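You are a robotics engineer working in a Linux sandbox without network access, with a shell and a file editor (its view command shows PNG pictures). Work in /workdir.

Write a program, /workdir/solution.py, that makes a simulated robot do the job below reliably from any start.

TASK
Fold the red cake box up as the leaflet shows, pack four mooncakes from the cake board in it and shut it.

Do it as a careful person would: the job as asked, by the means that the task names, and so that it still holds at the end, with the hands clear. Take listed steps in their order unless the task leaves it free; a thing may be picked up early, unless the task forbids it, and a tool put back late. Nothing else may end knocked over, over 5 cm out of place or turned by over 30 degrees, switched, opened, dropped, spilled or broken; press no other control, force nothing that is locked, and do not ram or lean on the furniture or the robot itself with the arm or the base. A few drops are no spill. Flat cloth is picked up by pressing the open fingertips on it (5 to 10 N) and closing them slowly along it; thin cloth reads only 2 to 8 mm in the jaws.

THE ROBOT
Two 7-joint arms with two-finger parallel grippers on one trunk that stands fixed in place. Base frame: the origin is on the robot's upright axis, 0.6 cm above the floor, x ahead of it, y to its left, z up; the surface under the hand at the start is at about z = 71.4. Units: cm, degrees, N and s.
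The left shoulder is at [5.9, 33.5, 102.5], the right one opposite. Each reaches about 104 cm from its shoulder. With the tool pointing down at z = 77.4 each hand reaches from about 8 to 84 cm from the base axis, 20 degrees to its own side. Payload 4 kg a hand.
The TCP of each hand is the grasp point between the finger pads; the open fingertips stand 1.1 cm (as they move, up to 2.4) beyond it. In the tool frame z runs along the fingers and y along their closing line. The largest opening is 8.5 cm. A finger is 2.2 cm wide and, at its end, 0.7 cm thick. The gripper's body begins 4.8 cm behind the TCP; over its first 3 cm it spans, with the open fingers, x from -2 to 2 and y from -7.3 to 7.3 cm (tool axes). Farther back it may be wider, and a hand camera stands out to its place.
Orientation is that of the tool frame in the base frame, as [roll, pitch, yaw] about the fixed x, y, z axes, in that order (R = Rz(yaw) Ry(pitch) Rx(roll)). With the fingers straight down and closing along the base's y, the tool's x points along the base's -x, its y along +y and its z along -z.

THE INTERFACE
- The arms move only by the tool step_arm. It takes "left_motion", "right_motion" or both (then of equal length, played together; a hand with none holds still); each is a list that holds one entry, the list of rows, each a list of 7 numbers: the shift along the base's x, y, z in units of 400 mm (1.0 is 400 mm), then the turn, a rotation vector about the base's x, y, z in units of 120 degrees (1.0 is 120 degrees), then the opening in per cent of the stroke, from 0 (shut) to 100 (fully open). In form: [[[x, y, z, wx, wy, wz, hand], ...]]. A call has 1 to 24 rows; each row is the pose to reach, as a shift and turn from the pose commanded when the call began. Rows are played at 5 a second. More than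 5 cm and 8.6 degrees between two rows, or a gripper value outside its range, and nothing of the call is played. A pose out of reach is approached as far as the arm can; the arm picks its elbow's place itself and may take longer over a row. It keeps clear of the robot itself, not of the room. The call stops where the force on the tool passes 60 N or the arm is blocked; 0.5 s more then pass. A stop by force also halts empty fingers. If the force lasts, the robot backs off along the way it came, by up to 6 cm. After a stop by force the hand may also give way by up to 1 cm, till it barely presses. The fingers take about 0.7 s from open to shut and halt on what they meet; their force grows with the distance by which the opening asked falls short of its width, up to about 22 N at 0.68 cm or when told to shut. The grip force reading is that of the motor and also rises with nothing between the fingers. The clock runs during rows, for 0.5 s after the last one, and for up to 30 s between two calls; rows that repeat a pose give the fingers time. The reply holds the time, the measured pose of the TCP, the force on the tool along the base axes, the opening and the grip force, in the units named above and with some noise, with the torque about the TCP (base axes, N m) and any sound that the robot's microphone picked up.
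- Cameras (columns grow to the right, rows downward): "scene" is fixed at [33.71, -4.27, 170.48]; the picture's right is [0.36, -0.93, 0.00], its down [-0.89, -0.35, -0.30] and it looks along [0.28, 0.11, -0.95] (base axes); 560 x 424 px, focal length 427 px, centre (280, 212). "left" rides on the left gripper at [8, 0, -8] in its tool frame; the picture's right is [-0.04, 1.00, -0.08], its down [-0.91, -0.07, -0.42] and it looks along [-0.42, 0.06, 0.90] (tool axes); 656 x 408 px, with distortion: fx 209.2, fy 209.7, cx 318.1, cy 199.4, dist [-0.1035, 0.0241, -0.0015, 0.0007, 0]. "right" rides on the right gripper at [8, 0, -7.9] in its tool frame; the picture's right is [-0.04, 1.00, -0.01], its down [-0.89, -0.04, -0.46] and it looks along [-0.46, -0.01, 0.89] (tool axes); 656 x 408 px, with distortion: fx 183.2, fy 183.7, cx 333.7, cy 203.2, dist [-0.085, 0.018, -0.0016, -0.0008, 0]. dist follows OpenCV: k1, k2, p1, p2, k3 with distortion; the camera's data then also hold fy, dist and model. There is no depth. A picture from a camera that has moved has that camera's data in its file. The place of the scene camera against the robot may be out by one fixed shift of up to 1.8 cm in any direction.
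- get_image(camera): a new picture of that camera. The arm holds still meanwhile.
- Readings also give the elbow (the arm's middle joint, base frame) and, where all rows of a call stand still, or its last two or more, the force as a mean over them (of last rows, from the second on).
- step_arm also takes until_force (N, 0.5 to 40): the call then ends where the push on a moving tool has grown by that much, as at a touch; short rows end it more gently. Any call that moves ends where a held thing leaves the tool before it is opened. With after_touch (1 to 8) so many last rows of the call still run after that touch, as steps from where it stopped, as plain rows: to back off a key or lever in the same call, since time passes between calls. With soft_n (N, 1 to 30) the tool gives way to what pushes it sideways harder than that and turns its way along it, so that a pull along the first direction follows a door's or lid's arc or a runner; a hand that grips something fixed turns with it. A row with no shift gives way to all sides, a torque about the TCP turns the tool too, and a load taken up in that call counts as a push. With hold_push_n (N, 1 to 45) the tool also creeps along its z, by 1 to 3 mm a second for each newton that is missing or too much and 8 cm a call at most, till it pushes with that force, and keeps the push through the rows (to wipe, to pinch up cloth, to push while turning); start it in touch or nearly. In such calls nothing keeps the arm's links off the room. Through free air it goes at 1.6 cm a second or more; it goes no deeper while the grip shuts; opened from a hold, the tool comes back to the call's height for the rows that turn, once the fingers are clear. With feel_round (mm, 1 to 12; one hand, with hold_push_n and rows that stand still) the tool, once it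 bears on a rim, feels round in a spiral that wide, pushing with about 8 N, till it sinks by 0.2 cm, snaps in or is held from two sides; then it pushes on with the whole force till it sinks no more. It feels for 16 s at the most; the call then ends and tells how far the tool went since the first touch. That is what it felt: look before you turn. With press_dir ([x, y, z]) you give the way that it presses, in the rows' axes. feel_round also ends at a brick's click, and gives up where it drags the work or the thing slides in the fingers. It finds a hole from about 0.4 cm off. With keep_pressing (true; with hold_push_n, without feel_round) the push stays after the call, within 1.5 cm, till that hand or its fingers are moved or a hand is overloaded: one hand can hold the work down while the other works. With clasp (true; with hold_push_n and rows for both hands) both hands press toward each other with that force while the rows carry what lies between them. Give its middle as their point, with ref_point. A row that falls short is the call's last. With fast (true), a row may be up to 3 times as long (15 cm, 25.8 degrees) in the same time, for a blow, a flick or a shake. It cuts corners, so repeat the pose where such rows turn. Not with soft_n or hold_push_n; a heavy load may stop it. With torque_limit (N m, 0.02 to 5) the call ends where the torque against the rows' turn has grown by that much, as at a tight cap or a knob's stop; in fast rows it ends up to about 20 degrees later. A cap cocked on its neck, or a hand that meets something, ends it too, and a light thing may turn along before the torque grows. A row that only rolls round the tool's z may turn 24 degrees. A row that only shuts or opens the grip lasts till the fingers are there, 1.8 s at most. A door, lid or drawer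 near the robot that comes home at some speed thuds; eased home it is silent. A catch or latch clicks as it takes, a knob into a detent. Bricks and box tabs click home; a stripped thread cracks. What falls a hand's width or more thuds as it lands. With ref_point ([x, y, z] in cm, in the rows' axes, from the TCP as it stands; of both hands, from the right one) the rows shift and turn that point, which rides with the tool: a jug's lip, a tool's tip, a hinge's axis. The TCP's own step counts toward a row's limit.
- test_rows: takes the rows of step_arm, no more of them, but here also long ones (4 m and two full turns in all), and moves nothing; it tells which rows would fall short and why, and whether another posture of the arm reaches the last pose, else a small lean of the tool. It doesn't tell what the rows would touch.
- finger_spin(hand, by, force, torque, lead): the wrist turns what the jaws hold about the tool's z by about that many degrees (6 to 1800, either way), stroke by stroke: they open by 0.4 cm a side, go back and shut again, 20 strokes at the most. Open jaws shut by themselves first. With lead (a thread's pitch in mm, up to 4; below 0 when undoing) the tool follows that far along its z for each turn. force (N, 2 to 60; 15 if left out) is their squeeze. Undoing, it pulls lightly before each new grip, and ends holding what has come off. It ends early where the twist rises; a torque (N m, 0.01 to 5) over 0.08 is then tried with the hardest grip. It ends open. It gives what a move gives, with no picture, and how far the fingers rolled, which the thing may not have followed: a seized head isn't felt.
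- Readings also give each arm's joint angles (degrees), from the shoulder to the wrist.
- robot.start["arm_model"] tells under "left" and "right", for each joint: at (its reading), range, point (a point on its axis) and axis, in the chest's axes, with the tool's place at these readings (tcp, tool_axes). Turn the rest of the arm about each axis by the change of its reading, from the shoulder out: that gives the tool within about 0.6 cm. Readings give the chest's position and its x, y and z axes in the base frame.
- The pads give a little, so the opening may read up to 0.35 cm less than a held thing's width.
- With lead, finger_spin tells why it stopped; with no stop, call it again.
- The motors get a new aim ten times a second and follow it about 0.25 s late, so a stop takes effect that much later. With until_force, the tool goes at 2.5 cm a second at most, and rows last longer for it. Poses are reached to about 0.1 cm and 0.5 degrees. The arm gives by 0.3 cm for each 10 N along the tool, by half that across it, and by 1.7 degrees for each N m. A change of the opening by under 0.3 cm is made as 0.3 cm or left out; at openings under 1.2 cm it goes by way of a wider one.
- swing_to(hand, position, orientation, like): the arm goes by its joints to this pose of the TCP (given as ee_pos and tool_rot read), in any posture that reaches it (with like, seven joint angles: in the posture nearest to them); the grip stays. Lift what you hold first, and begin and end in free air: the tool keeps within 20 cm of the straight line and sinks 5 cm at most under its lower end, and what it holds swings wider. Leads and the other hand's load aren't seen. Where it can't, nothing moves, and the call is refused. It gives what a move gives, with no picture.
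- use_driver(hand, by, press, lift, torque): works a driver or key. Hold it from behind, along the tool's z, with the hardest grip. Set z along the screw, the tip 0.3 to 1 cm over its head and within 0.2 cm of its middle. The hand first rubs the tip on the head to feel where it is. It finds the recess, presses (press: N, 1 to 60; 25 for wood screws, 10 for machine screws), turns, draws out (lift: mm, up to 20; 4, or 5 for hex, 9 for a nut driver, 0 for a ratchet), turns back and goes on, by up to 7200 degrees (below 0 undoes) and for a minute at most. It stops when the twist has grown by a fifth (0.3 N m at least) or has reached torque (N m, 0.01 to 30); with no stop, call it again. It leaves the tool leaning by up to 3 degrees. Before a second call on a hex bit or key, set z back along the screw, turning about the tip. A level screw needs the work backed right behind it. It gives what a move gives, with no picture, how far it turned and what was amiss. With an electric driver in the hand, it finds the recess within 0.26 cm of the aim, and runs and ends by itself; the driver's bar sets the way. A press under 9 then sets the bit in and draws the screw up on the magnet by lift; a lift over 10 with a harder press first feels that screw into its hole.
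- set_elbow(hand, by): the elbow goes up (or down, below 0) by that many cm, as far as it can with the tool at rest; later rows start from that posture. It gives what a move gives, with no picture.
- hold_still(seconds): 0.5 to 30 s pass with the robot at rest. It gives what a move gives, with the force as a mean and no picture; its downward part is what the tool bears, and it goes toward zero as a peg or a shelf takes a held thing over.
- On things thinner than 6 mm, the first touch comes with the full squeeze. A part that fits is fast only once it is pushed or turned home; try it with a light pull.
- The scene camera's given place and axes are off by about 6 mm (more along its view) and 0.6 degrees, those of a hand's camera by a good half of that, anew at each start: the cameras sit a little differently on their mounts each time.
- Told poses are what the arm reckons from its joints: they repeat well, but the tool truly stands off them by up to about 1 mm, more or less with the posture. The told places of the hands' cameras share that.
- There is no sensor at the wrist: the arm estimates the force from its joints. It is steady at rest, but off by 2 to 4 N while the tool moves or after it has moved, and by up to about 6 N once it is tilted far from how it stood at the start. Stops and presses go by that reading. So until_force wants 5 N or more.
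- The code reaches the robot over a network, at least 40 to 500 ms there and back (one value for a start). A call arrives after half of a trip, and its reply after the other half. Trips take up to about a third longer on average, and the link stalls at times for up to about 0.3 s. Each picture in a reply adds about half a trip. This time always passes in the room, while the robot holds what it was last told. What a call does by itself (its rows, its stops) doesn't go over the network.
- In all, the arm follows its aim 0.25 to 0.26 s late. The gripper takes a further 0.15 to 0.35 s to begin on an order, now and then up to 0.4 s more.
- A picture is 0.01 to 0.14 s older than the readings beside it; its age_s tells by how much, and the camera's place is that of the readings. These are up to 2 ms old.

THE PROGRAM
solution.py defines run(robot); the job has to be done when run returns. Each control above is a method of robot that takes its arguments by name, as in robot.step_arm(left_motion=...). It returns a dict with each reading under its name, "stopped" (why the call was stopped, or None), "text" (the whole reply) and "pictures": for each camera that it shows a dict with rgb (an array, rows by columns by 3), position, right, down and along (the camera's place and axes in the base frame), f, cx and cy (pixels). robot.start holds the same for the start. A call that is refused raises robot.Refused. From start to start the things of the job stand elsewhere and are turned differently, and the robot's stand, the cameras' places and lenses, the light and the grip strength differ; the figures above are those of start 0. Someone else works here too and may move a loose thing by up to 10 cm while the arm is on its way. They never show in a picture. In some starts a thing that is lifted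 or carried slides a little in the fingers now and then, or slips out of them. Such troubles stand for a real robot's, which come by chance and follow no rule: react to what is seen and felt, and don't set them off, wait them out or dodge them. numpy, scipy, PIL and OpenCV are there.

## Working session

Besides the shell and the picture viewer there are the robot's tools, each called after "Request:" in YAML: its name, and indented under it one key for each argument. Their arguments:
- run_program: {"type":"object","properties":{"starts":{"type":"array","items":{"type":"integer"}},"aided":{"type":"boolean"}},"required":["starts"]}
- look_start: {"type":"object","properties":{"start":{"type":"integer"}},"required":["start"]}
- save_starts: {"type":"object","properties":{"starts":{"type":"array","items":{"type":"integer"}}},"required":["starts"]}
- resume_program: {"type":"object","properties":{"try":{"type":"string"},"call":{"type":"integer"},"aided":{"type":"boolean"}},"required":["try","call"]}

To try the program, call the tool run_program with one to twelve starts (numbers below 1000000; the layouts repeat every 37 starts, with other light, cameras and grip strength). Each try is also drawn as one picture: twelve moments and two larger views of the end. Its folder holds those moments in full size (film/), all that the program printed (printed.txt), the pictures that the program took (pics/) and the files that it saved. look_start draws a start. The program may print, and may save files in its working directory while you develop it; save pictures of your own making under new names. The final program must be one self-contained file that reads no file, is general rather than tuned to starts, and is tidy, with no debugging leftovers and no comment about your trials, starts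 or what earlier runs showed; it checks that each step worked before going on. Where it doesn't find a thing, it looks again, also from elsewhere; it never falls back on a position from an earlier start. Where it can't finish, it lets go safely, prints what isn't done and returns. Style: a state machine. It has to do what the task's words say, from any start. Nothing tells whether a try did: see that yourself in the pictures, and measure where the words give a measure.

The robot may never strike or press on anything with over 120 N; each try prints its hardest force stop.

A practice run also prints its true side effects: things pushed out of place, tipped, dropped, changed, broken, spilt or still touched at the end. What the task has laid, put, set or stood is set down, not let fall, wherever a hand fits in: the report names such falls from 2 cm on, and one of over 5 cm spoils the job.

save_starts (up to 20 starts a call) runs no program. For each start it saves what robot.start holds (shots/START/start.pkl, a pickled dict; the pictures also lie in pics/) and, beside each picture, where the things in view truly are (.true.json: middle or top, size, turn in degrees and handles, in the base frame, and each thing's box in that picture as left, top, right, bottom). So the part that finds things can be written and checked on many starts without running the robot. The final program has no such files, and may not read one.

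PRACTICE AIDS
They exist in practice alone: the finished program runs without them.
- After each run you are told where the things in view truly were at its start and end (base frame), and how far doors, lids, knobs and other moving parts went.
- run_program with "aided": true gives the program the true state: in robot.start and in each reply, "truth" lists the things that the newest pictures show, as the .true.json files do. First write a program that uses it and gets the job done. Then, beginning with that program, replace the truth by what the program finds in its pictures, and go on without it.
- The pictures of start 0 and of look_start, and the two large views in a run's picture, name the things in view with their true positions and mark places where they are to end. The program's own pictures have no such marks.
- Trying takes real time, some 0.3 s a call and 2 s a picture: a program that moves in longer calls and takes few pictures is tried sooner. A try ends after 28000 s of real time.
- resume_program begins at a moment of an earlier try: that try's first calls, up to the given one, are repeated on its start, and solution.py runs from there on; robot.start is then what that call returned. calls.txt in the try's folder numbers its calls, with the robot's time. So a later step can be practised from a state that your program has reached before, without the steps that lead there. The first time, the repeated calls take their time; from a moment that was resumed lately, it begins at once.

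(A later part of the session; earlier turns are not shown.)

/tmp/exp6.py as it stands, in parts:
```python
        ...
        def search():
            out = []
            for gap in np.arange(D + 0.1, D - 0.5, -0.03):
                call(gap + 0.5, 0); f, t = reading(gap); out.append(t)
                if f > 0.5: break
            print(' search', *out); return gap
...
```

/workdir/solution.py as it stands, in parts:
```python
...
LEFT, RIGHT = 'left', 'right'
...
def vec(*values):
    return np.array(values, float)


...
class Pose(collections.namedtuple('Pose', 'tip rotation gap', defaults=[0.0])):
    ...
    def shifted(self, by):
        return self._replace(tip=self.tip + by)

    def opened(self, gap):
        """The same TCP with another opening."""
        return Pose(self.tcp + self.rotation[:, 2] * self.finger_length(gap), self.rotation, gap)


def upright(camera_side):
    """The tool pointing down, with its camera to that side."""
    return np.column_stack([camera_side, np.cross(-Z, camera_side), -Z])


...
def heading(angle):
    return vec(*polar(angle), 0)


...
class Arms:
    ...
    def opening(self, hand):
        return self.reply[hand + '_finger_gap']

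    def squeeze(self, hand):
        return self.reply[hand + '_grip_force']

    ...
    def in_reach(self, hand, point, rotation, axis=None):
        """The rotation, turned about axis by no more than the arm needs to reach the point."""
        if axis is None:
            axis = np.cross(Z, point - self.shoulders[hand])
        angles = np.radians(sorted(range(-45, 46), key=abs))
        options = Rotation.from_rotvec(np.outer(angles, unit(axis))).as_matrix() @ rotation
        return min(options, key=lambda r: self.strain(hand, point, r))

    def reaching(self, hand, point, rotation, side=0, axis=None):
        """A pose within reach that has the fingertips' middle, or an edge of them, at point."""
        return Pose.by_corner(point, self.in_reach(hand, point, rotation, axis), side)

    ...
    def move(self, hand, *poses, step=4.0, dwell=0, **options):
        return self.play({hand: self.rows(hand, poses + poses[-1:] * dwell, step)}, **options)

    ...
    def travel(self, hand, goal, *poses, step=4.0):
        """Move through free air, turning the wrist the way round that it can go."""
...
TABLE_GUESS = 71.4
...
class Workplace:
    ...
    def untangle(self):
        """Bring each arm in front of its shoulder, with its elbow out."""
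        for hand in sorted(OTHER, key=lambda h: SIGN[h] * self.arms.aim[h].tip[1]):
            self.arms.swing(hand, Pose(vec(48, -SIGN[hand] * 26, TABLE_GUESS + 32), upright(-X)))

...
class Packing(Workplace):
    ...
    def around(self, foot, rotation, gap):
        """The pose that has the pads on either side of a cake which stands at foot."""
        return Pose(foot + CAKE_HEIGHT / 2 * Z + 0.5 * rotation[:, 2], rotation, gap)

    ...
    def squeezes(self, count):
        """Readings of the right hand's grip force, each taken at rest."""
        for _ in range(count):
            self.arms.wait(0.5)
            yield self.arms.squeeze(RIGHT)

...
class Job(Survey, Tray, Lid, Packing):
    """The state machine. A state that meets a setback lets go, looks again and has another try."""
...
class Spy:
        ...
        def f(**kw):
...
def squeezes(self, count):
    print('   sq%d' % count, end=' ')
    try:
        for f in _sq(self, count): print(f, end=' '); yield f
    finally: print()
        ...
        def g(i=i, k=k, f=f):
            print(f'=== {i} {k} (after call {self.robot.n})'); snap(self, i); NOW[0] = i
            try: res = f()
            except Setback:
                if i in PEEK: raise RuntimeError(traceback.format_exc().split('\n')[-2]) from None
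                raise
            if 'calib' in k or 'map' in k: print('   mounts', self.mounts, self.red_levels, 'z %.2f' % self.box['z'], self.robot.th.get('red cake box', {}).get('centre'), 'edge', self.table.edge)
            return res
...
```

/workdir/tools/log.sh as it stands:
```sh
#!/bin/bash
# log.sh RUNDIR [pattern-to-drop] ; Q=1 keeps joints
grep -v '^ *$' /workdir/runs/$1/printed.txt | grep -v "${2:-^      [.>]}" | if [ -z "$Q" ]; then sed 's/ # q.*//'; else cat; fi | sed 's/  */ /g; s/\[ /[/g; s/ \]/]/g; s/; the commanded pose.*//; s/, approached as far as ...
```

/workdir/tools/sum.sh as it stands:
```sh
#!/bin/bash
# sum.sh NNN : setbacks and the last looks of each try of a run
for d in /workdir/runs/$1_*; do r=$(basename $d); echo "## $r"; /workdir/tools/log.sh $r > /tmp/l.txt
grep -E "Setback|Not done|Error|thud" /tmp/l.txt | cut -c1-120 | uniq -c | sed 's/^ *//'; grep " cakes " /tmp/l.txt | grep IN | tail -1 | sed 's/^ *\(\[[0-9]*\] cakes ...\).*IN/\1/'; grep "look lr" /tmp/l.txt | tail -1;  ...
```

Request:
run_program:
  starts: [145,143,147,142,141,148]
  aided: true

```text
start 145: the program ran to its end; ended at 1225 s after 744 calls; force stops 0; side effects: none; picture: runs/092_start145/film.png
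truly, at the start (base frame, cm): red cake box middle [54.5, 17.8, 72.5], turned -83.0 degrees; mooncake middle [73.0, -10.1, 75.0], turned 66.0 degrees; red cake box inside top [54.7, 17.9, 72.7], turned -83.0 degrees; mooncake middle [63.3, -17.0, 75.0], turned 175.0 degrees; mooncake middle [65.2, -5.2, 75.0], turned 88.0 degrees; mooncake middle [57.8, -8.7, 75.0], turned -15.0 degrees; red cake box left side middle [53.4, 27.6, 72.5], turned to 0.0 degrees (shut 90.0, open 0.0); red cake box left back ear middle [63.5, 28.8, 72.5], turned to 0.0 degrees (shut 90.0, open 0.0); red cake box back wall middle [64.8, 19.1, 72.5], turned to -0.0 degrees (shut 90.0, open 0.0); red cake box left front ear middle [42.9, 26.3, 72.5], turned to -0.0 degrees (shut 90.0, open 0.0); red cake box left lid wing middle [73.7, 29.1, 72.5], turned to 0.0 degrees (shut 90.0, open 0.0); red cake box front wall middle [44.3, 16.6, 72.5], turned to -0.0 degrees (shut 90.0, open 0.0); red cake box wall top middle [41.8, 16.3, 72.5], turned to -0.0 degrees (shut 90.0, open 0.0); red cake box lid middle [74.5, 20.3, 72.5], turned to 0.0 degrees (shut 90.0, open 0.0); red cake box right side middle [55.7, 8.1, 72.5], turned to 0.0 degrees (shut 90.0, open 0.0); red cake box inner wall middle [39.4, 16.0, 72.5], turned to 0.0 degrees (shut 90.0, open 0.0)
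truly, at the end (base frame, cm): red cake box middle [46.1, 11.0, 72.5], turned -77.0 degrees; red cake box inside top [46.3, 11.0, 72.7], turned -77.0 degrees; red cake box left lid wing middle [44.9, 17.9, 75.3], turned to 95.2 degrees (shut 90.0, open 0.0); red cake box left side middle [44.3, 18.4, 74.7], turned to 90.2 degrees (shut 90.0, open 0.0); red cake box right lid wing middle [48.1, 4.1, 75.3], turned to 91.5 degrees (shut 90.0, open 0.0); red cake box right side middle [47.8, 3.5, 74.7], turned to 89.0 degrees (shut 90.0, open 0.0); red cake box lid middle [46.8, 11.1, 76.9], turned to 92.1 degrees (shut 90.0, open 0.0); red cake box wall top middle [38.4, 9.2, 76.8], turned to 87.5 degrees (shut 90.0, open 0.0); red cake box lid flap middle [39.2, 9.4, 75.3], turned to 87.1 degrees (shut 90.0, open 0.0); red cake box inner wall middle [38.8, 9.3, 74.7], turned to 91.6 degrees (shut 90.0, open 0.0); red cake box front wall middle [38.1, 9.1, 74.7], turned to 89.3 degrees (shut 90.0, open 0.0); red cake box back wall middle [54.1, 12.8, 74.7], turned to 87.0 degrees (shut 90.0, open 0.0); cake board middle [66.0, -10.4, 73.0], turned -141.0 degrees
truly, parts that move: red cake box left side turns from 90 (shut) to 0 (open) degrees: 0 at the start, 0 to 154.1 on the way, 90.2 at the end; red cake box left back ear turns from 90 (shut) to 0 (open) degrees: 0 at the start, -57 to 160.4 on the way, 89.3 at the end; red cake box back wall turns from 90 (shut) to 0 (open) degrees: -0 at the start, -0.8 to 90.6 on the way, 87 at the end; red cake box left front ear turns from 90 (shut) to 0 (open) degrees: -0 at the start, -57 to 160 on the way, 89.5 at the end; red cake box left lid wing turns from 90 (shut) to 0 (open) degrees: 0 at the start, 0 to 160.4 on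 the way, 95.2 at the end; red cake box front wall turns from 90 (shut) to 0 (open) degrees: -0 at the start, -0 to 90.9 on the way, 89.3 at the end; red cake box wall top turns from 90 (shut) to 0 (open) degrees: -0 at the start, -0 to 91 on the way, 87.5 at the end; red cake box lid turns from 90 (shut) to 0 (open) degrees: 0 at the start, -1 to 92.1 on the way, 92.1 at the end

start 143: the program ran to its end; ended at 1310 s after 679 calls; force stops 0; side effects: none; picture: runs/092_start143/film.png
truly, at the start (base frame, cm): red cake box middle [45.0, 17.0, 72.6], turned -43.0 degrees; mooncake middle [47.1, -8.3, 75.0], turned 99.0 degrees; red cake box inside top [45.1, 17.2, 72.7], turned -43.0 degrees; mooncake middle [49.4, -17.4, 75.0], turned -100.0 degrees; mooncake middle [54.7, -11.8, 75.0], turned -175.0 degrees; mooncake middle [42.1, -12.3, 75.0], turned -103.0 degrees; red cake box back wall middle [52.0, 24.6, 72.6], turned to -0.0 degrees (shut 90.0, open 0.0); red cake box left back ear middle [44.8, 31.2, 72.6], turned to 0.0 degrees (shut 90.0, open 0.0); red cake box right back ear middle [59.2, 17.9, 72.6], turned to 0.0 degrees (shut 90.0, open 0.0); red cake box left side middle [37.8, 23.7, 72.6], turned to 0.0 degrees (shut 90.0, open 0.0); red cake box right side middle [52.2, 10.4, 72.6], turned to 0.0 degrees (shut 90.0, open 0.0); red cake box lid middle [58.7, 31.8, 72.6], turned to 0.0 degrees (shut 90.0, open 0.0); red cake box left lid wing middle [52.4, 38.0, 72.6], turned to 0.0 degrees (shut 90.0, open 0.0); red cake box right lid wing middle [65.4, 26.0, 72.6], turned to 0.0 degrees (shut 90.0, open 0.0); red cake box front wall middle [38.0, 9.5, 72.6], turned to -0.0 degrees (shut 90.0, open 0.0); red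 cake box wall top middle [36.3, 7.6, 72.6], turned to 0.0 degrees (shut 90.0, open 0.0)
truly, at the end (base frame, cm): red cake box middle [46.2, 13.0, 72.6], turned -87.0 degrees; red cake box inside top [46.4, 13.0, 72.7], turned -87.0 degrees; cake board middle [48.3, -12.4, 73.0], turned 63.0 degrees; red cake box right lid wing middle [47.0, 5.9, 75.3], turned to 92.8 degrees (shut 90.0, open 0.0); red cake box left lid wing middle [46.3, 20.2, 75.3], turned to 92.7 degrees (shut 90.0, open 0.0); red cake box right side middle [46.6, 5.4, 74.8], turned to 89.7 degrees (shut 90.0, open 0.0); red cake box left side middle [45.9, 20.7, 74.8], turned to 89.9 degrees (shut 90.0, open 0.0); red cake box lid middle [46.9, 13.1, 76.9], turned to 92.7 degrees (shut 90.0, open 0.0); red cake box wall top middle [38.4, 12.7, 76.9], turned to 89.6 degrees (shut 90.0, open 0.0); red cake box lid flap middle [39.2, 12.7, 75.3], turned to 86.7 degrees (shut 90.0, open 0.0); red cake box front wall middle [38.0, 12.6, 74.8], turned to 89.3 degrees (shut 90.0, open 0.0); red cake box back wall middle [54.5, 13.4, 74.8], turned to 87.0 degrees (shut 90.0, open 0.0)
truly, parts that move: red cake box back wall turns from 90 (shut) to 0 (open) degrees: -0 at the start, -0.3 to 90.6 on the way, 87 at the end; red cake box left back ear turns from 90 (shut) to 0 (open) degrees: 0 at the start, -45.7 to 161.1 on the way, 89.3 at the end; red cake box right back ear turns from 90 (shut) to 0 (open) degrees: 0 at the start, -59.5 to 159 on the way, 89.3 at the end; red cake box left side turns from 90 (shut) to 0 (open) degrees: 0 at the start, 0 to 151 on the way, 89.9 at the end; red cake box right side turns from 90 (shut) to 0 (open) degrees: 0 at the start, 0 to 154.8 on the way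, 89.7 at the end; red cake box lid turns from 90 (shut) to 0 (open) degrees: 0 at the start, -0.9 to 92.7 on the way, 92.7 at the end; red cake box left lid wing turns from 90 (shut) to 0 (open) degrees: 0 at the start, 0 to 159.6 on the way, 92.7 at the end; red cake box right lid wing turns from 90 (shut) to 0 (open) degrees: 0 at the start, 0 to 159.8 on the way, 92.8 at the end

start 147: the program ran to its end; ended at 1569 s after 1014 calls; force stops 0; side effects: none; picture: runs/092_start147/film.png
truly, at the start (base frame, cm): red cake box middle [62.0, 17.1, 71.7], turned -33.0 degrees; mooncake middle [87.9, -9.5, 74.0], turned 94.0 degrees; red cake box inside top [62.1, 17.3, 71.9], turned -33.0 degrees; mooncake middle [75.4, -10.5, 74.0], turned 77.0 degrees; mooncake middle [81.1, -3.1, 74.0], turned 70.0 degrees; mooncake middle [81.9, -19.2, 74.0], turned 166.0 degrees; red cake box left side middle [53.8, 22.5, 71.7], turned to 0.0 degrees (shut 90.0, open 0.0); red cake box left back ear middle [59.4, 31.1, 71.7], turned to 0.0 degrees (shut 90.0, open 0.0); red cake box back wall middle [67.6, 25.8, 71.7], turned to -0.0 degrees (shut 90.0, open 0.0); red cake box left front ear middle [48.0, 13.7, 71.7], turned to -0.0 degrees (shut 90.0, open 0.0); red cake box front wall middle [56.3, 8.5, 71.7], turned to -0.0 degrees (shut 90.0, open 0.0); red cake box wall top middle [54.9, 6.4, 71.7], turned to -0.0 degrees (shut 90.0, open 0.0); red cake box left lid wing middle [65.8, 39.0, 71.7], turned to 0.0 degrees (shut 90.0, open 0.0); red cake box right side middle [70.2, 11.7, 71.7], turned to 0.0 degrees (shut 90.0, open 0.0); red cake box inner wall middle [53.6, 4.4, 71.7], turned to 0.0 degrees (shut 90.0, open 0.0); red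 cake box lid middle [73.0, 33.9, 71.7], turned to 0.0 degrees (shut 90.0, open 0.0)
truly, at the end (base frame, cm): red cake box middle [62.3, 9.3, 71.7], turned -70.0 degrees; red cake box inside top [62.5, 9.4, 71.9], turned -70.0 degrees; red cake box left lid wing middle [60.2, 16.2, 74.4], turned to 92.2 degrees (shut 90.0, open 0.0); red cake box right side middle [65.0, 2.1, 73.9], turned to 89.1 degrees (shut 90.0, open 0.0); red cake box right lid wing middle [65.2, 2.8, 74.4], turned to 91.8 degrees (shut 90.0, open 0.0); red cake box left side middle [59.6, 16.5, 73.9], turned to 89.8 degrees (shut 90.0, open 0.0); red cake box wall top middle [54.9, 6.6, 76.1], turned to 85.8 degrees (shut 90.0, open 0.0); red cake box lid middle [63.0, 9.6, 76.0], turned to 93.1 degrees (shut 90.0, open 0.0); red cake box lid flap middle [55.7, 6.9, 74.3], turned to 86.3 degrees (shut 90.0, open 0.0); red cake box inner wall middle [55.3, 6.7, 74.0], turned to 93.3 degrees (shut 90.0, open 0.0); red cake box front wall middle [54.6, 6.5, 73.9], turned to 89.3 degrees (shut 90.0, open 0.0); red cake box back wall middle [70.0, 12.2, 73.9], turned to 87.1 degrees (shut 90.0, open 0.0); cake board middle [81.7, -8.3, 72.2], turned -30.0 degrees
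truly, parts that move: red cake box left side turns from 90 (shut) to 0 (open) degrees: 0 at the start, 0 to 147.4 on the way, 89.8 at the end; red cake box left back ear turns from 90 (shut) to 0 (open) degrees: 0 at the start, -31 to 158.3 on the way, 89.3 at the end; red cake box back wall turns from 90 (shut) to 0 (open) degrees: -0 at the start, -0.6 to 90.6 on the way, 87.1 at the end; red cake box left front ear turns from 90 (shut) to 0 (open) degrees: -0 at the start, -31.1 to 159.3 on the way, 89.5 at the end; red cake box front wall turns from 90 (shut) to 0 (open) degrees: -0 at the start, -0 to 90.8 on the way, 89.3 at the end; red cake box wall top turns from 90 (shut) to 0 (open) degrees: -0 at the start, -0 to 89.5 on the way, 85.8 at the end; red cake box left lid wing turns from 90 (shut) to 0 (open) degrees: 0 at the start, 0 to 159.6 on the way, 92.2 at the end; red cake box right side turns from 90 (shut) to 0 (open) degrees: 0 at the start, 0 to 150.1 on the way, 89.1 at the end

start 142: the program ran to its end; ended at 1474 s after 799 calls; force stops 0; side effects: none; picture: runs/092_start142/film.png
truly, at the start (base frame, cm): red cake box middle [64.0, 21.0, 72.0], turned 36.0 degrees; mooncake middle [87.4, -12.2, 74.5], turned 177.0 degrees; red cake box inside top [63.9, 21.2, 72.1], turned 36.0 degrees; mooncake middle [79.4, -4.5, 74.5], turned -68.0 degrees; mooncake middle [85.9, -6.2, 74.5], turned -21.0 degrees; mooncake middle [77.9, -15.9, 74.5], turned 171.0 degrees; red cake box back wall middle [57.9, 29.4, 72.0], turned to -0.0 degrees (shut 90.0, open 0.0); red cake box left back ear middle [50.1, 23.6, 72.0], turned to 0.0 degrees (shut 90.0, open 0.0); red cake box lid middle [52.2, 37.3, 72.0], turned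 to 0.0 degrees (shut 90.0, open 0.0); red cake box left lid wing middle [44.9, 32.4, 72.0], turned to 0.0 degrees (shut 90.0, open 0.0); red cake box right back ear middle [65.9, 35.1, 72.0], turned to 0.0 degrees (shut 90.0, open 0.0); red cake box left side middle [56.1, 15.3, 72.0], turned to 0.0 degrees (shut 90.0, open 0.0); red cake box right lid wing middle [59.2, 42.8, 72.0], turned to 0.0 degrees (shut 90.0, open 0.0); red cake box right side middle [72.0, 26.8, 72.0], turned to 0.0 degrees (shut 90.0, open 0.0); red cake box lid flap middle [46.7, 44.9, 72.0], turned to 0.0 degrees (shut 90.0, open 0.0); red cake box front wall middle [70.1, 12.7, 72.0], turned to -0.0 degrees (shut 90.0, open 0.0)
truly, at the end (base frame, cm): red cake box middle [60.2, 9.9, 72.0], turned -70.0 degrees; red cake box inside top [60.3, 10.0, 72.1], turned -70.0 degrees; red cake box left lid wing middle [58.2, 16.8, 74.5], turned to 92.7 degrees (shut 90.0, open 0.0); red cake box left side middle [57.5, 17.2, 74.1], turned to 89.6 degrees (shut 90.0, open 0.0); red cake box right side middle [62.8, 2.7, 74.1], turned to 89.3 degrees (shut 90.0, open 0.0); red cake box right lid wing middle [63.0, 3.4, 74.5], turned to 92.8 degrees (shut 90.0, open 0.0); red cake box wall top middle [52.8, 7.3, 76.3], turned to 85.6 degrees (shut 90.0, open 0.0); red cake box lid middle [60.8, 10.2, 76.1], turned to 94.1 degrees (shut 90.0, open 0.0); red cake box lid flap middle [53.6, 7.6, 74.2], turned to 85.5 degrees (shut 90.0, open 0.0); red cake box inner wall middle [53.1, 7.4, 74.2], turned to 93.4 degrees (shut 90.0, open 0.0); red cake box front wall middle [52.5, 7.2, 74.1], turned to 89.3 degrees (shut 90.0, open 0.0); red cake box back wall middle [67.9, 12.8, 74.1], turned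 to 87.2 degrees (shut 90.0, open 0.0); cake board middle [85.1, -9.6, 72.4], turned 4.0 degrees; cake box leaflet middle [102.3, 38.8, 85.1], turned -60.0 degrees
truly, parts that move: red cake box back wall turns from 90 (shut) to 0 (open) degrees: -0 at the start, -0.7 to 90.6 on the way, 87.2 at the end; red cake box left back ear turns from 90 (shut) to 0 (open) degrees: 0 at the start, -57.8 to 158.6 on the way, 89.4 at the end; red cake box lid turns from 90 (shut) to 0 (open) degrees: 0 at the start, -0.9 to 94.1 on the way, 94.1 at the end; red cake box left lid wing turns from 90 (shut) to 0 (open) degrees: 0 at the start, 0 to 159.5 on the way, 92.7 at the end; red cake box right back ear turns from 90 (shut) to 0 (open) degrees: 0 at the start, -27.9 to 158.9 on the way, 90 at the end; red cake box left side turns from 90 (shut) to 0 (open) degrees: 0 at the start, 0 to 154.4 on the way, 89.6 at the end; red cake box right lid wing turns from 90 (shut) to 0 (open) degrees: 0 at the start, 0 to 160 on the way, 92.8 at the end; red cake box right side turns from 90 (shut) to 0 (open) degrees: 0 at the start, 0 to 146.5 on the way, 89.3 at the end

start 141: the program ran to its end; ended at 1223 s after 683 calls; force stops 0; side effects: none; picture: runs/092_start141/film.png
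truly, at the start (base frame, cm): red cake box middle [48.4, 5.1, 71.5], turned -22.0 degrees; mooncake middle [45.7, -27.0, 73.8], turned -10.0 degrees; red cake box inside top [48.4, 5.2, 71.6], turned -22.0 degrees; mooncake middle [51.1, -20.7, 73.8], turned 149.0 degrees; mooncake middle [51.9, -32.4, 73.8], turned 1.0 degrees; mooncake middle [57.8, -21.7, 73.8], turned -73.0 degrees; red cake box back wall middle [52.3, 14.6, 71.5], turned to -0.0 degrees (shut 90.0, open 0.0); red cake box right side middle [57.5, 1.4, 71.5], turned to 0.0 degrees (shut 90.0, open 0.0); red cake box right back ear middle [61.3, 10.9, 71.5], turned to 0.0 degrees (shut 90.0, open 0.0); red cake box left side middle [39.3, 8.8, 71.5], turned to 0.0 degrees (shut 90.0, open 0.0); red cake box left back ear middle [43.2, 18.3, 71.5], turned to 0.0 degrees (shut 90.0, open 0.0); red cake box front wall middle [44.5, -4.5, 71.5], turned to -0.0 degrees (shut 90.0, open 0.0); red cake box lid middle [55.9, 23.7, 71.5], turned to 0.0 degrees (shut 90.0, open 0.0); red cake box right front ear middle [53.5, -8.4, 71.5], turned to -0.0 degrees (shut 90.0, open 0.0); red cake box right lid wing middle [64.2, 20.7, 71.5], turned to 0.0 degrees (shut 90.0, open 0.0); red cake box wall top middle [43.6, -6.8, 71.5], turned to -0.0 degrees (shut 90.0, open 0.0)
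truly, at the end (base frame, cm): red cake box middle [53.8, 3.3, 71.5], turned -88.0 degrees; red cake box inside top [54.0, 3.3, 71.6], turned -88.0 degrees; red cake box left lid wing middle [54.0, 10.5, 74.2], turned to 92.7 degrees (shut 90.0, open 0.0); red cake box left side middle [53.6, 11.0, 73.7], turned to 89.1 degrees (shut 90.0, open 0.0); red cake box right lid wing middle [54.4, -3.8, 74.2], turned to 92.5 degrees (shut 90.0, open 0.0); red cake box right side middle [54.0, -4.4, 73.7], turned to 89.0 degrees (shut 90.0, open 0.0); cake board middle [51.8, -26.4, 72.0], turned -117.0 degrees; red cake box lid middle [54.5, 3.3, 75.8], turned to 92.8 degrees (shut 90.0, open 0.0); red cake box wall top middle [45.9, 3.1, 75.8], turned to 85.5 degrees (shut 90.0, open 0.0); red cake box lid flap middle [46.8, 3.1, 74.1], turned to 86.6 degrees (shut 90.0, open 0.0); red cake box inner wall middle [46.3, 3.1, 73.7], turned to 93.5 degrees (shut 90.0, open 0.0); red cake box front wall middle [45.6, 3.1, 73.7], turned to 89.3 degrees (shut 90.0, open 0.0); red cake box back wall middle [62.1, 3.5, 73.7], turned to 87.0 degrees (shut 90.0, open 0.0); cake box leaflet middle [95.9, -8.3, 84.6], turned -108.0 degrees
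truly, parts that move: red cake box back wall turns from 90 (shut) to 0 (open) degrees: -0 at the start, -0.4 to 90.6 on the way, 87 at the end; red cake box right side turns from 90 (shut) to 0 (open) degrees: 0 at the start, 0 to 154.5 on the way, 89 at the end; red cake box right back ear turns from 90 (shut) to 0 (open) degrees: 0 at the start, -58.4 to 160.3 on the way, 89.3 at the end; red cake box left side turns from 90 (shut) to 0 (open) degrees: 0 at the start, 0 to 147.7 on the way, 89.1 at the end; red cake box left back ear turns from 90 (shut) to 0 (open) degrees: 0 at the start, -32.3 to 159.3 on the way, 89.3 at the end; red cake box front wall turns from 90 (shut) to 0 (open) degrees: -0 at the start, -0 to 91 on the way, 89.3 at the end; red cake box lid turns from 90 (shut) to 0 (open) degrees: 0 at the start, -0.9 to 92.8 on the way, 92.8 at the end; red cake box right front ear turns from 90 (shut) to 0 (open) degrees: -0 at the start, -58.4 to 159.5 on the way, 89.5 at the end

start 148: the program ran to its end; ended at 1272 s after 650 calls; force stops 0; side effects: none; picture: runs/092_start148/film.png
truly, at the start (base frame, cm): red cake box middle [52.4, 16.9, 71.5], turned -54.0 degrees; mooncake middle [59.0, -17.3, 73.9], turned -100.0 degrees; red cake box inside top [52.5, 17.1, 71.7], turned -54.0 degrees; mooncake middle [55.5, -10.9, 73.9], turned 81.0 degrees; mooncake middle [64.3, -9.5, 73.9], turned 150.0 degrees; mooncake middle [59.3, -4.7, 73.9], turned 117.0 degrees; red cake box right side middle [58.2, 9.0, 71.5], turned to 0.0 degrees (shut 90.0, open 0.0); red cake box front wall middle [44.0, 10.9, 71.5], turned to -0.0 degrees (shut 90.0, open 0.0); red cake box left side middle [46.6, 24.9, 71.5],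 turned to 0.0 degrees (shut 90.0, open 0.0); red cake box back wall middle [60.7, 23.0, 71.5], turned to -0.0 degrees (shut 90.0, open 0.0); red cake box wall top middle [42.0, 9.4, 71.5], turned to -0.0 degrees (shut 90.0, open 0.0); red cake box right front ear middle [49.6, 2.8, 71.5], turned to -0.0 degrees (shut 90.0, open 0.0); cake board middle [60.3, -9.6, 72.0], turned 130.0 degrees; red cake box inner wall middle [40.0, 7.9, 71.5], turned to 0.0 degrees (shut 90.0, open 0.0); red cake box right back ear middle [66.4, 15.1, 71.5], turned to 0.0 degrees (shut 90.0, open 0.0); red cake box left front ear middle [38.1, 18.6, 71.5], turned to -0.0 degrees (shut 90.0, open 0.0)
truly, at the end (base frame, cm): red cake box middle [46.2, 12.1, 71.5], turned -76.0 degrees; red cake box inside top [46.3, 12.1, 71.7], turned -76.0 degrees; red cake box left lid wing middle [44.9, 19.1, 74.1], turned to 92.9 degrees (shut 90.0, open 0.0); red cake box left side middle [44.4, 19.5, 73.7], turned to 90.0 degrees (shut 90.0, open 0.0); red cake box right side middle [48.0, 4.6, 73.7], turned to 89.2 degrees (shut 90.0, open 0.0); red cake box right lid wing middle [48.3, 5.2, 74.1], turned to 91.5 degrees (shut 90.0, open 0.0); cake board middle [60.3, -9.6, 72.0], turned 130.0 degrees; red cake box wall top middle [38.5, 10.2, 75.9], turned to 86.9 degrees (shut 90.0, open 0.0); red cake box lid middle [46.9, 12.2, 75.7], turned to 93.7 degrees (shut 90.0, open 0.0); red cake box lid flap middle [39.3, 10.4, 73.9], turned to 85.8 degrees (shut 90.0, open 0.0); red cake box inner wall middle [38.9, 10.3, 73.8], turned to 92.1 degrees (shut 90.0, open 0.0); red cake box front wall middle [38.2, 10.1, 73.7], turned to 89.3 degrees (shut 90.0, open 0.0); red cake box back wall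 middle [54.2, 14.0, 73.7], turned to 87.1 degrees (shut 90.0, open 0.0)
truly, parts that move: red cake box right side turns from 90 (shut) to 0 (open) degrees: 0 at the start, 0 to 155.1 on the way, 89.2 at the end; red cake box front wall turns from 90 (shut) to 0 (open) degrees: -0 at the start, -0 to 90.7 on the way, 89.3 at the end; red cake box left side turns from 90 (shut) to 0 (open) degrees: 0 at the start, 0 to 149.1 on the way, 90 at the end; red cake box back wall turns from 90 (shut) to 0 (open) degrees: -0 at the start, -0.7 to 90.6 on the way, 87.1 at the end; red cake box wall top turns from 90 (shut) to 0 (open) degrees: -0 at the start, -0 to 90.6 on the way, 86.9 at the end; red cake box right front ear turns from 90 (shut) to 0 (open) degrees: -0 at the start, -60.2 to 158.2 on the way, 89.5 at the end; red cake box inner wall turns from 90 (shut) to 0 (open) degrees: 0 at the start, 0 to 130.9 on the way, 92.1 at the end; red cake box right back ear turns from 90 (shut) to 0 (open) degrees: 0 at the start, -60.2 to 160.5 on the way, 89.3 at the end
```

```bash
cd /workdir; W=300 tools/sum.sh 092; for s in 145 147 142 143 141 148; do echo "#### $s"; grep '!!' runs/092_start$s/printed.txt | grep -v "heard" | cut -c1-170; done
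```

```text
## 092_start141
[656] cakes 4/4 [-3.1 3.4 1.6] [3.3 3.5 1.6] [-3.1 -3. 1.6] [3.3 -2.9 1.6]
 [683] look lr [53.6 3.4 -88.3] err [-0.03 -0.18] 0.2 ag [0.99 0.94] ba=83/nan li=96/93 fl=90/nan 
## 092_start142
2 Setback at "pack the cakes": the cake is not between the fingers
[770] cakes 4/4 [-3.2 3.4 1.7] [3.2 3.5 1.7] [-3.2 -2.9 1.7] [3.4 -3.2 1.7]
 [799] look lr [60.2 9.9 -69.6] err [0.01 -0.03] 0.4 ag [0.98 0.97] ba=84/nan li=96/94 fl=90/86 
## 092_start143
[652] cakes 4/4 [-3.2 3.5 1.8] [3.2 3.4 1.8] [-3.2 -2.8 1.8] [3.2 -2.9 1.8]
 [679] look lr [46.3 13.2 -87.] err [-0.12 0.05] 0.4 ag [0.92 0.94] ba=85/nan li=95/93 fl=90/nan 
## 092_start145
1 Setback at "fold the left wing in": the left wing is not folded in
[717] cakes 4/4 [-3.3 3.7 1.7] [3.1 3.8 1.7] [-3.4 -2.7 1.7] [3.1 -2.7 1.7]
 [744] look lr [46. 11. -76.8] err [-0.05 -0.02] -0.0 ag [0.99 0.98] ba=83/nan li=96/92 fl=90/87 LW=87/95 
## 092_start147
3 Setback at "pack the cakes": the cake is not between the fingers
[987] cakes 4/4 [-3.3 3.5 1.6] [3. 3.6 1.6] [-3.3 -2.8 1.6] [3.3 -2.9 1.6]
 [1014] look lr [62.3 9.3 -69.5] err [0.04 -0.01] -0.2 ag [0.99 0.98] ba=84/nan li=95/93 fl=90/86 
## 092_start148
[623] cakes 4/4 [-3.2 3.5 1.7] [3.2 3.5 1.7] [-3.2 -3. 1.7] [3. -2.8 1.7]
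 [650] look lr [46. 12. -76.4] err [-0.01 -0.18] 0.0 ag [0.99 0.98] ba=84/nan li=95/94 fl=90/nan 
#### 145
   [8] !! stopped in row 12 (left hand): the force on the tool changed by as much as was asked; the commanded pose now lies on the row's line, as far along as the tool go
   [231] !! stopped in row 4 (right hand): the held thing left the tool; the commanded pose is now the measured one
#### 147
   [8] !! stopped in row 15 (left hand): the force on the tool changed by as much as was asked; the commanded pose now lies on the row's line, as far along as the tool go
   [240] !! stopped in row 5 (right hand): the held thing left the tool; the commanded pose is now the measured one
#### 142
   [8] !! stopped in row 12 (left hand): the force on the tool changed by as much as was asked; the commanded pose now lies on the row's line, as far along as the tool go
#### 143
   [8] !! stopped in row 13 (left hand): the force on the tool changed by as much as was asked; the commanded pose now lies on the row's line, as far along as the tool go
   [217] !! stopped in row 5 (right hand): the held thing left the tool; the commanded pose is now the measured one
   [224] !! stopped in row 5 (right hand): the held thing left the tool; the commanded pose is now the measured one
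#### 141
   [8] !! stopped in row 16 (left hand): the force on the tool changed by as much as was asked; the commanded pose now lies on the row's line, as far along as the tool go
   [224] !! stopped in row 5 (right hand): the held thing left the tool; the commanded pose is now the measured one
#### 148
   [8] !! stopped in row 14 (left hand): the force on the tool changed by as much as was asked; the commanded pose now lies on the row's line, as far along as the tool go
   [236] !! stopped in row 5 (right hand): the held thing left the tool; the commanded pose is now the measured one
   [239] !! stopped in row 3 (right hand): the held thing left the tool; the commanded pose is now the measured one
```

```bash
cd /workdir && cat > tools/sq.py <<'E'
import sys,re,numpy as np
for r in sys.argv[1:]:
    print('##',r)
    L=open(f'/workdir/runs/{r}/printed.txt').read().split('\n')
    i0=[i for i,l in enumerate(L) if l.startswith('=== 19')]
    if not i0: continue
    out=[];gap=None;n=0
    for l in L[i0[0]:]:
        m=re.search(r'\.\[(\d+)\] r .*gap (\S+) (\S+)',l)
        if m: gap=m.group(2)
        if l.startswith('==='):
            if out: print(' '.join(out)); out=[]
            n=0
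        m=re.match(r'\s+sq(\d) (.*)',l)
        if m:
            v=[float(x) for x in m.group(2).split()]
            if m.group(1)=='2':
                n+=1
                if max(v)<=0.25: out.append('.')
            elif m.group(1)=='5': out.append(f'{gap}:{np.mean(v):.2f}±{np.std(v):.2f}')
            else: out.append(f'H{v}')
        if 'Setback' in l: out.append('SETBACK '+l[-30:])
        if 'left the tool' in l: out.append('LEFT')
    if out: print(' '.join(out))
E
python3 tools/sq.py 092_start145 092_start147 092_start142 092_start143 092_start141 092_start148 | sed 's/\. /./g'
```

```text
## 092_start145
...............4.68:0.68±0.26 H[0.1, 1.2] H[0.6]
...............4.72:0.60±0.28 4.64:0.72±0.26 H[0.7] H[0.6]
...............4.72:0.50±0.26 4.72:0.76±0.42 H[0.8] H[0.0, 0.7]
..............4.72:0.38±0.13 .4.64:0.58±0.24 4.64:0.62±0.20 4.6:1.08±0.29 H[1.0] H[1.2]
## 092_start147
.....5.08:0.14±0.14 .......4.85:0.06±0.08 .4.72:0.06±0.05 4.67:0.76±0.32 H[1.0] H[1.1]
....5.15:0.26±0.29 5.12:0.14±0.15 ..4.95:0.24±0.19 .4.88:0.06±0.05 4.88:0.10±0.11 ......4.65:0.44±0.17 4.65:0.96±0.19 H[0.2, 0.7] H[0.9]
5.28:0.54±0.14 5.33:0.68±0.28 H[0.0, 0.1, 0.0, 0.1, 0.0, 0.1, 0.1, 0.1] SETBACK ake is not between the fingers
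5.35:0.70±0.24 5.28:0.88±0.24 H[0.0, 0.0, 0.0, 0.1, 0.1, 0.1, 0.0, 0.1] SETBACK ake is not between the fingers
5.33:0.54±0.16 5.33:0.84±0.26 5.25:0.96±0.42 H[0.1, 0.0, 0.1, 0.2, 0.1, 0.0, 0.1, 0.1] SETBACK ake is not between the fingers
5.33:0.62±0.20 5.25:0.90±0.28 5.25:0.74±0.26 5.15:0.90±0.22 5.15:0.56±0.33 5.15:0.88±0.20 5.08:0.86±0.25 5.08:0.72±0.31 5.0:0.52±0.19 4.92:0.50±0.23 4.95:0.90±0.36 4.85:0.62±0.40 ..4.75:0.10±0.20 4.75:0.08±0.12 ..4.6:0.70±0.21 4.6:0.52±0.35 4.55:1.84±0.17 H[2.2] H[2.2]
5.33:0.08±0.12 ...5.12:0.22±0.12 5.12:0.12±0.12 5.05:0.06±0.08 .4.95:0.20±0.14 4.92:0.14±0.15 .4.85:0.12±0.12 ....4.67:0.36±0.19 4.67:0.42±0.12 4.65:1.70±0.35 H[1.9] H[1.5]
## 092_start142
...............4.72:0.54±0.23 4.68:2.18±0.16 H[2.0] H[2.0]
5.4:1.52±0.29 H[0.1, 0.1, 0.2, 0.0, 0.0, 0.0, 0.1, 0.2] SETBACK ake is not between the fingers
5.4:0.92±0.25 H[0.0, 0.1, 0.0, 0.1, 0.1, 0.0, 0.1, 0.1] SETBACK ake is not between the fingers
5.44:0.62±0.18 5.44:0.20±0.06 .........5.0:1.52±0.19 H[1.4] H[1.5]
................4.75:0.42±0.29 4.72:1.52±0.20 H[1.5] H[1.7]
...............4.81:0.50±0.32 4.81:0.56±0.46 4.75:1.72±0.39 H[1.8] H[1.9]
## 092_start143
..............5.07:0.50±0.14 5.11:0.28±0.15 5.07:2.24±0.25 H[1.9] H[2.7]
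...............5.07:1.04±0.31 H[0.9] H[1.0]
................5.0:0.76±0.30 H[0.3, 1.0] H[0.3, 1.0]
.................5.0:1.92±0.33 H[1.6] H[2.1]
## 092_start141
...................4.56:0.88±0.25 H[0.5] H[0.1, 0.6]
..................4.6:0.86±0.29 H[0.8] H[0.7]
..................4.6:1.22±0.41 H[0.6] H[1.9]
..................4.6:2.00±0.30 H[1.7] H[1.3]
## 092_start148
..........5.25:0.34±0.29 5.25:0.40±0.18 5.15:1.46±0.33 H[1.5] H[1.5]
............5.12:0.70±0.26 H[0.7] H[0.9]
............5.12:0.82±0.24 H[0.9] H[1.2]
...........5.15:0.78±0.34 H[1.2] H[1.2]
```

```bash
cd /workdir && for s in 147 142; do echo "#### $s"; n=$(grep -n "Setback at" runs/092_start$s/printed.txt | head -1 | cut -d: -f1); sed -n "$((n-16)),$((n))p" runs/092_start$s/printed.txt | sed 's/  */ /g; s/\[ /[/g; s/ \]/]/g' | cut -c1-230; done
```

```text
#### 147
 .[570] r [8.5 3.3 22.1] give [-0.01 0.01 0.14] gap 0.0 75.9 F [-1 2 -1] # q [21 57 -32 37 27 81 141] el [39 -21 126]
 [571] cakes 4/4 [0. -0. -0.1] dD-0.1 [0.4 -0.6 -0.5] dD-0.7 [0.5 -0.4 -0.5] dD-1.1 [0.1 0. -0.1] dD-0.1 IN [-3.3 3.6 1.6] [3. 3.6 1.6]
 .[572] r [26.3 18.8 10.7] give [-0.17 0.04 0.08] gap 8.47 0.1 F [0 0 1] # q [15 70 -3 31 3 50 -2] el [44 -23 117]
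 .[573] r [26.5 18.8 10.6] give [-0. 0. -0.01] gap 8.47 0.1 F [-1 -1 1] # q [15 70 -3 33 3 48 -1] el [44 -24 117]
 [574] cakes 2/4 [-0. 0. -0.5] dD-0.4 [-0.3 -0.2 -0.5] dD-0.6 IN [-3.3 3.6 1.6] [3. 3.6 1.6]
 .[575] r [25.9 16.5 5.1] give [0.05 -0.01 0.] gap 6.47 0.0 F [0 1 0] # q [15 68 -2 47 3 36 -3] el [44 -23 118]
 [576] cakes 1/4 [-0. -0. -0.5] dD-0.4 IN [-3.3 3.6 1.6] [3. 3.6 1.6]
 .[577] r [26. 18.4 1.7] give [0.11 -0. -0.08] gap 6.2 0.3 F [-1 0 2] # q [15 74 -2 39 3 38 -3] el [45 -23 114]
 .[578] r [26.1 18.5 1.7] give [0.13 0.05 0.08] gap 5.28 0.3 F [1 1 3] # q [15 74 -2 40 3 38 -3] el [45 -23 114]
 sq2 0.5 
 sq5 0.3 0.6 0.7 0.5 0.6 
 .[585] r [26. 18.4 1.7] give [0.06 -0.01 0.1] gap 5.33 0.6 F [0 1 3] # q [15 74 -2 39 3 38 -3] el [45 -23 114]
 sq2 0.5 
 sq5 0.4 0.8 0.3 0.9 1.0 
 .[592] r [26. 18.4 4.] give [0.05 -0.01 -0.05] gap 5.28 0.0 F [1 1 0] # q [15 72 -2 39 3 40 -3] el [45 -23 116]
 sq8 0.0 0.1 0.0 0.1 0.0 0.1 0.1 0.1 
Setback at "pack the cakes": the cake is not between the fingers
#### 142
 [449] cakes 2/4 [-0.1 0. -0.] dD0.0 [0.3 -0.3 -0.1] dD-0.6 IN [-3.1 3.4 1.7]
 .[450] r [27. -7.4 22.] give [-0.02 -0.13 0.01] gap 0.0 52.3 F [1 -2 -2] # q [-2 45 -37 62 25 80 150] el [35 -35 132]
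 [451] cakes 2/4 [0.1 0.3 -0.] dD-0.2 [0.4 0.1 -0.1] dD-0.5 IN [-3.1 3.4 1.7]
 .[452] r [23.8 19.8 11.1] give [0.07 -0.01 0.06] gap 8.51 0.0 F [2 -2 -1] # q [18 70 0 31 0 53 -4] el [44 -21 117]
 [453] cakes 2/4 [0. 0. -0.1] dD-0.4 [0. -0. -0.1] dD-0.4 IN [-3.1 3.4 1.7]
 .[454] r [23.7 19.3 11.1] give [0.02 -0.05 0.] gap 8.51 0.0 F [2 -1 1] # q [17 69 -6 33 7 51 34] el [44 -22 118]
 [455] cakes 2/4 [0. -0.1 -0.1] dD-0.5 [-0. 0. -0.1] dD-0.4 IN [-3.1 3.4 1.7]
 .[456] r [23.7 17.5 5.7] give [0.09 -0.03 0.11] gap 6.52 0.1 F [0 -2 -1] # q [16 68 -6 46 7 40 33] el [43 -23 119]
 [457] cakes 1/4 [-0.1 0.1 -0.1] dD-0.4 IN [-3.1 3.4 1.7]
 .[458] r [23.7 19.2 2.7] give [0.04 -0.05 0.37] gap 6.25 0.5 F [1 -4 3] # q [17 73 -6 39 7 42 34] el [45 -22 115]
 .[459] r [23.5 19.3 2.6] give [-0.07 0.04 0.32] gap 6.28 1.2 F [0 -5 5] # q [16 73 -6 38 7 42 34] el [45 -22 115]
 .[460] r [23.5 19.4 2.4] give [-0.13 0.13 0.26] gap 5.4 1.5 F [0 -4 4] # q [17 73 -6 38 7 42 34] el [45 -22 115]
 sq2 1.5 
 sq5 1.4 1.6 1.5 2.0 1.1 
 .[467] r [23.6 19.3 4.2] give [0.02 -0.02 -0.31] gap 5.36 0.0 F [1 -1 -3] # q [17 72 -6 38 7 43 34] el [44 -22 116]
 sq8 0.1 0.1 0.2 0.0 0.0 0.0 0.1 0.2 
Setback at "pack the cakes": the cake is not between the fingers
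```

```bash
cd /workdir && cat src/p1_x_cakes.py | head -40; grep -n "CAKE_HEIGHT\|BOARD" src/p0_base.py src/p2_table.py
```

```text
CAKE_RADIUS, CAKE_HEIGHT, BOARD = 2.5, 2.6, 1.2
SIGHT, CELL = 36, 0.4   # how far around its aim a picture is searched, and in what steps
ROUND = polar(np.arange(0, 360, 15)).T
Cake = collections.namedtuple('Cake', 'foot radius doubts')
Patch = collections.namedtuple('Patch', 'place colour surroundings patterned')


def colour_gap(a, b):
    """How unlike two cake colours are; their blue is faint, and counts for less."""
    return np.linalg.norm((a - b) * (1, 0.6), axis=-1)


def level_grid(middle, reach, step):
    span = np.arange(-round(reach / step), round(reach / step) + 1) * step
    return lattice(span, span, [0])[:, :, 0] + middle


def ring(grid, radius):
    """For each cell of a grid, the values that lie on a circle around it."""
    return np.array([np.roll(grid, step, (0, 1)) for step in np.round(ROUND * radius / CELL).astype(int)])


def relief(view, cells):
    """The fine play of light and shade on a level grid, such as a cake's pattern makes."""
    light = np.log(view.colours(view.rgb, cells, 0).sum(-1) + 18)
    return ndimage.gaussian_filter(light, 1) - ndimage.gaussian_filter(light, 2.5)


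def is_patterned(view, top):
    cells = level_grid(top, 2.5, CELL / 3)
    return np.median(abs(relief(view, cells)[np.linalg.norm(cells - top, axis=-1) < 1.5])) > 0.009


def rate_tops(view, middle, colour):
    """Rate each cell as the middle of a cake's top by its pattern, which shows even on wood of its colour."""
    cells = level_grid(middle, SIGHT, CELL / 3)
    slopes = np.stack(np.gradient(relief(view, cells)), -1) @ polar(np.arange(0, 180, 30))
    busy = ndimage.gaussian_filter(abs(slopes), (3, 3, 0)).min(-1)
    chroma = ndimage.gaussian_filter(view.colours(view.chroma, cells, 9), (2, 2, 0))
    like = (np.clip(busy / 0.005 - 1, 0, 1) * np.clip(2 - colour_gap(chroma, colour) / 0.15, 0, 1))[::3, ::3]
```

```bash
cd /workdir && cat src/p[0-8]_*.py > solution.py && cat >> solution.py <<'E'


def run(robot):
    job = Job(robot); arms = job.arms
    job.untangle()
    arms.travel(RIGHT, arms.reaching(RIGHT, vec(62, -15, TABLE_GUESS + 28), upright(-X)))
    t = robot.get_image(camera=RIGHT)['truth']
    if isinstance(t, dict): t = t.get('things', t)
    cakes = [q for q in t if q['name'] == 'mooncake']
    feet = [vec(*q['centre'][:2], q['foot_top_z'][0]) for q in cakes]
    for q, foot in list(zip(cakes, feet))[:3]:
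        def room(a):
            r = upright(heading(a))
            return min(np.linalg.norm(foot + s * 3.7 * r[:, 1] - f) for f in feet if f is not foot for s in (-1, 1))
        rot = arms.in_reach(RIGHT, foot + 9 * Z, upright(heading(max(range(-45, 136, 10), key=room))))
        D = q['size'][0]
        grip = job.around(foot, rot, D)
        arms.travel(RIGHT, grip.opened(D + 1.2).shifted(8 * Z))
        arms.travel(RIGHT, grip.opened(D + 1.2), step=0.8)
        print('CAKE', D); peak = 0; out = []
        for gap in np.arange(D + 0.15, D - 0.6, -0.0125):
            arms.move(RIGHT, grip.opened(gap + 0.5), grip.opened(gap), dwell=2)
            f0 = arms.squeeze(RIGHT); f = []; g = []
            for x in job.squeezes(6): f.append(x); g.append(arms.opening(RIGHT))
            out.append(f'{gap:.3f}/{np.mean(g):.2f}:{np.mean(f):.1f}' + (f'{[f0]+f}' if np.std([f0]+f) > 0.8 else ''))
            peak = max(peak, np.mean(f))
            if peak > 1.2 and np.mean(f[-3:]) < 0.2 or max(f) > 8: break
        print(' '.join(out[-20:]))
        arms.grip(RIGHT, D + 1.2, dwell=5)
        arms.move(RIGHT, arms.aim[RIGHT].shifted(8 * Z))
    print(' ' * 3000)
E
```

```text
(no output)
```

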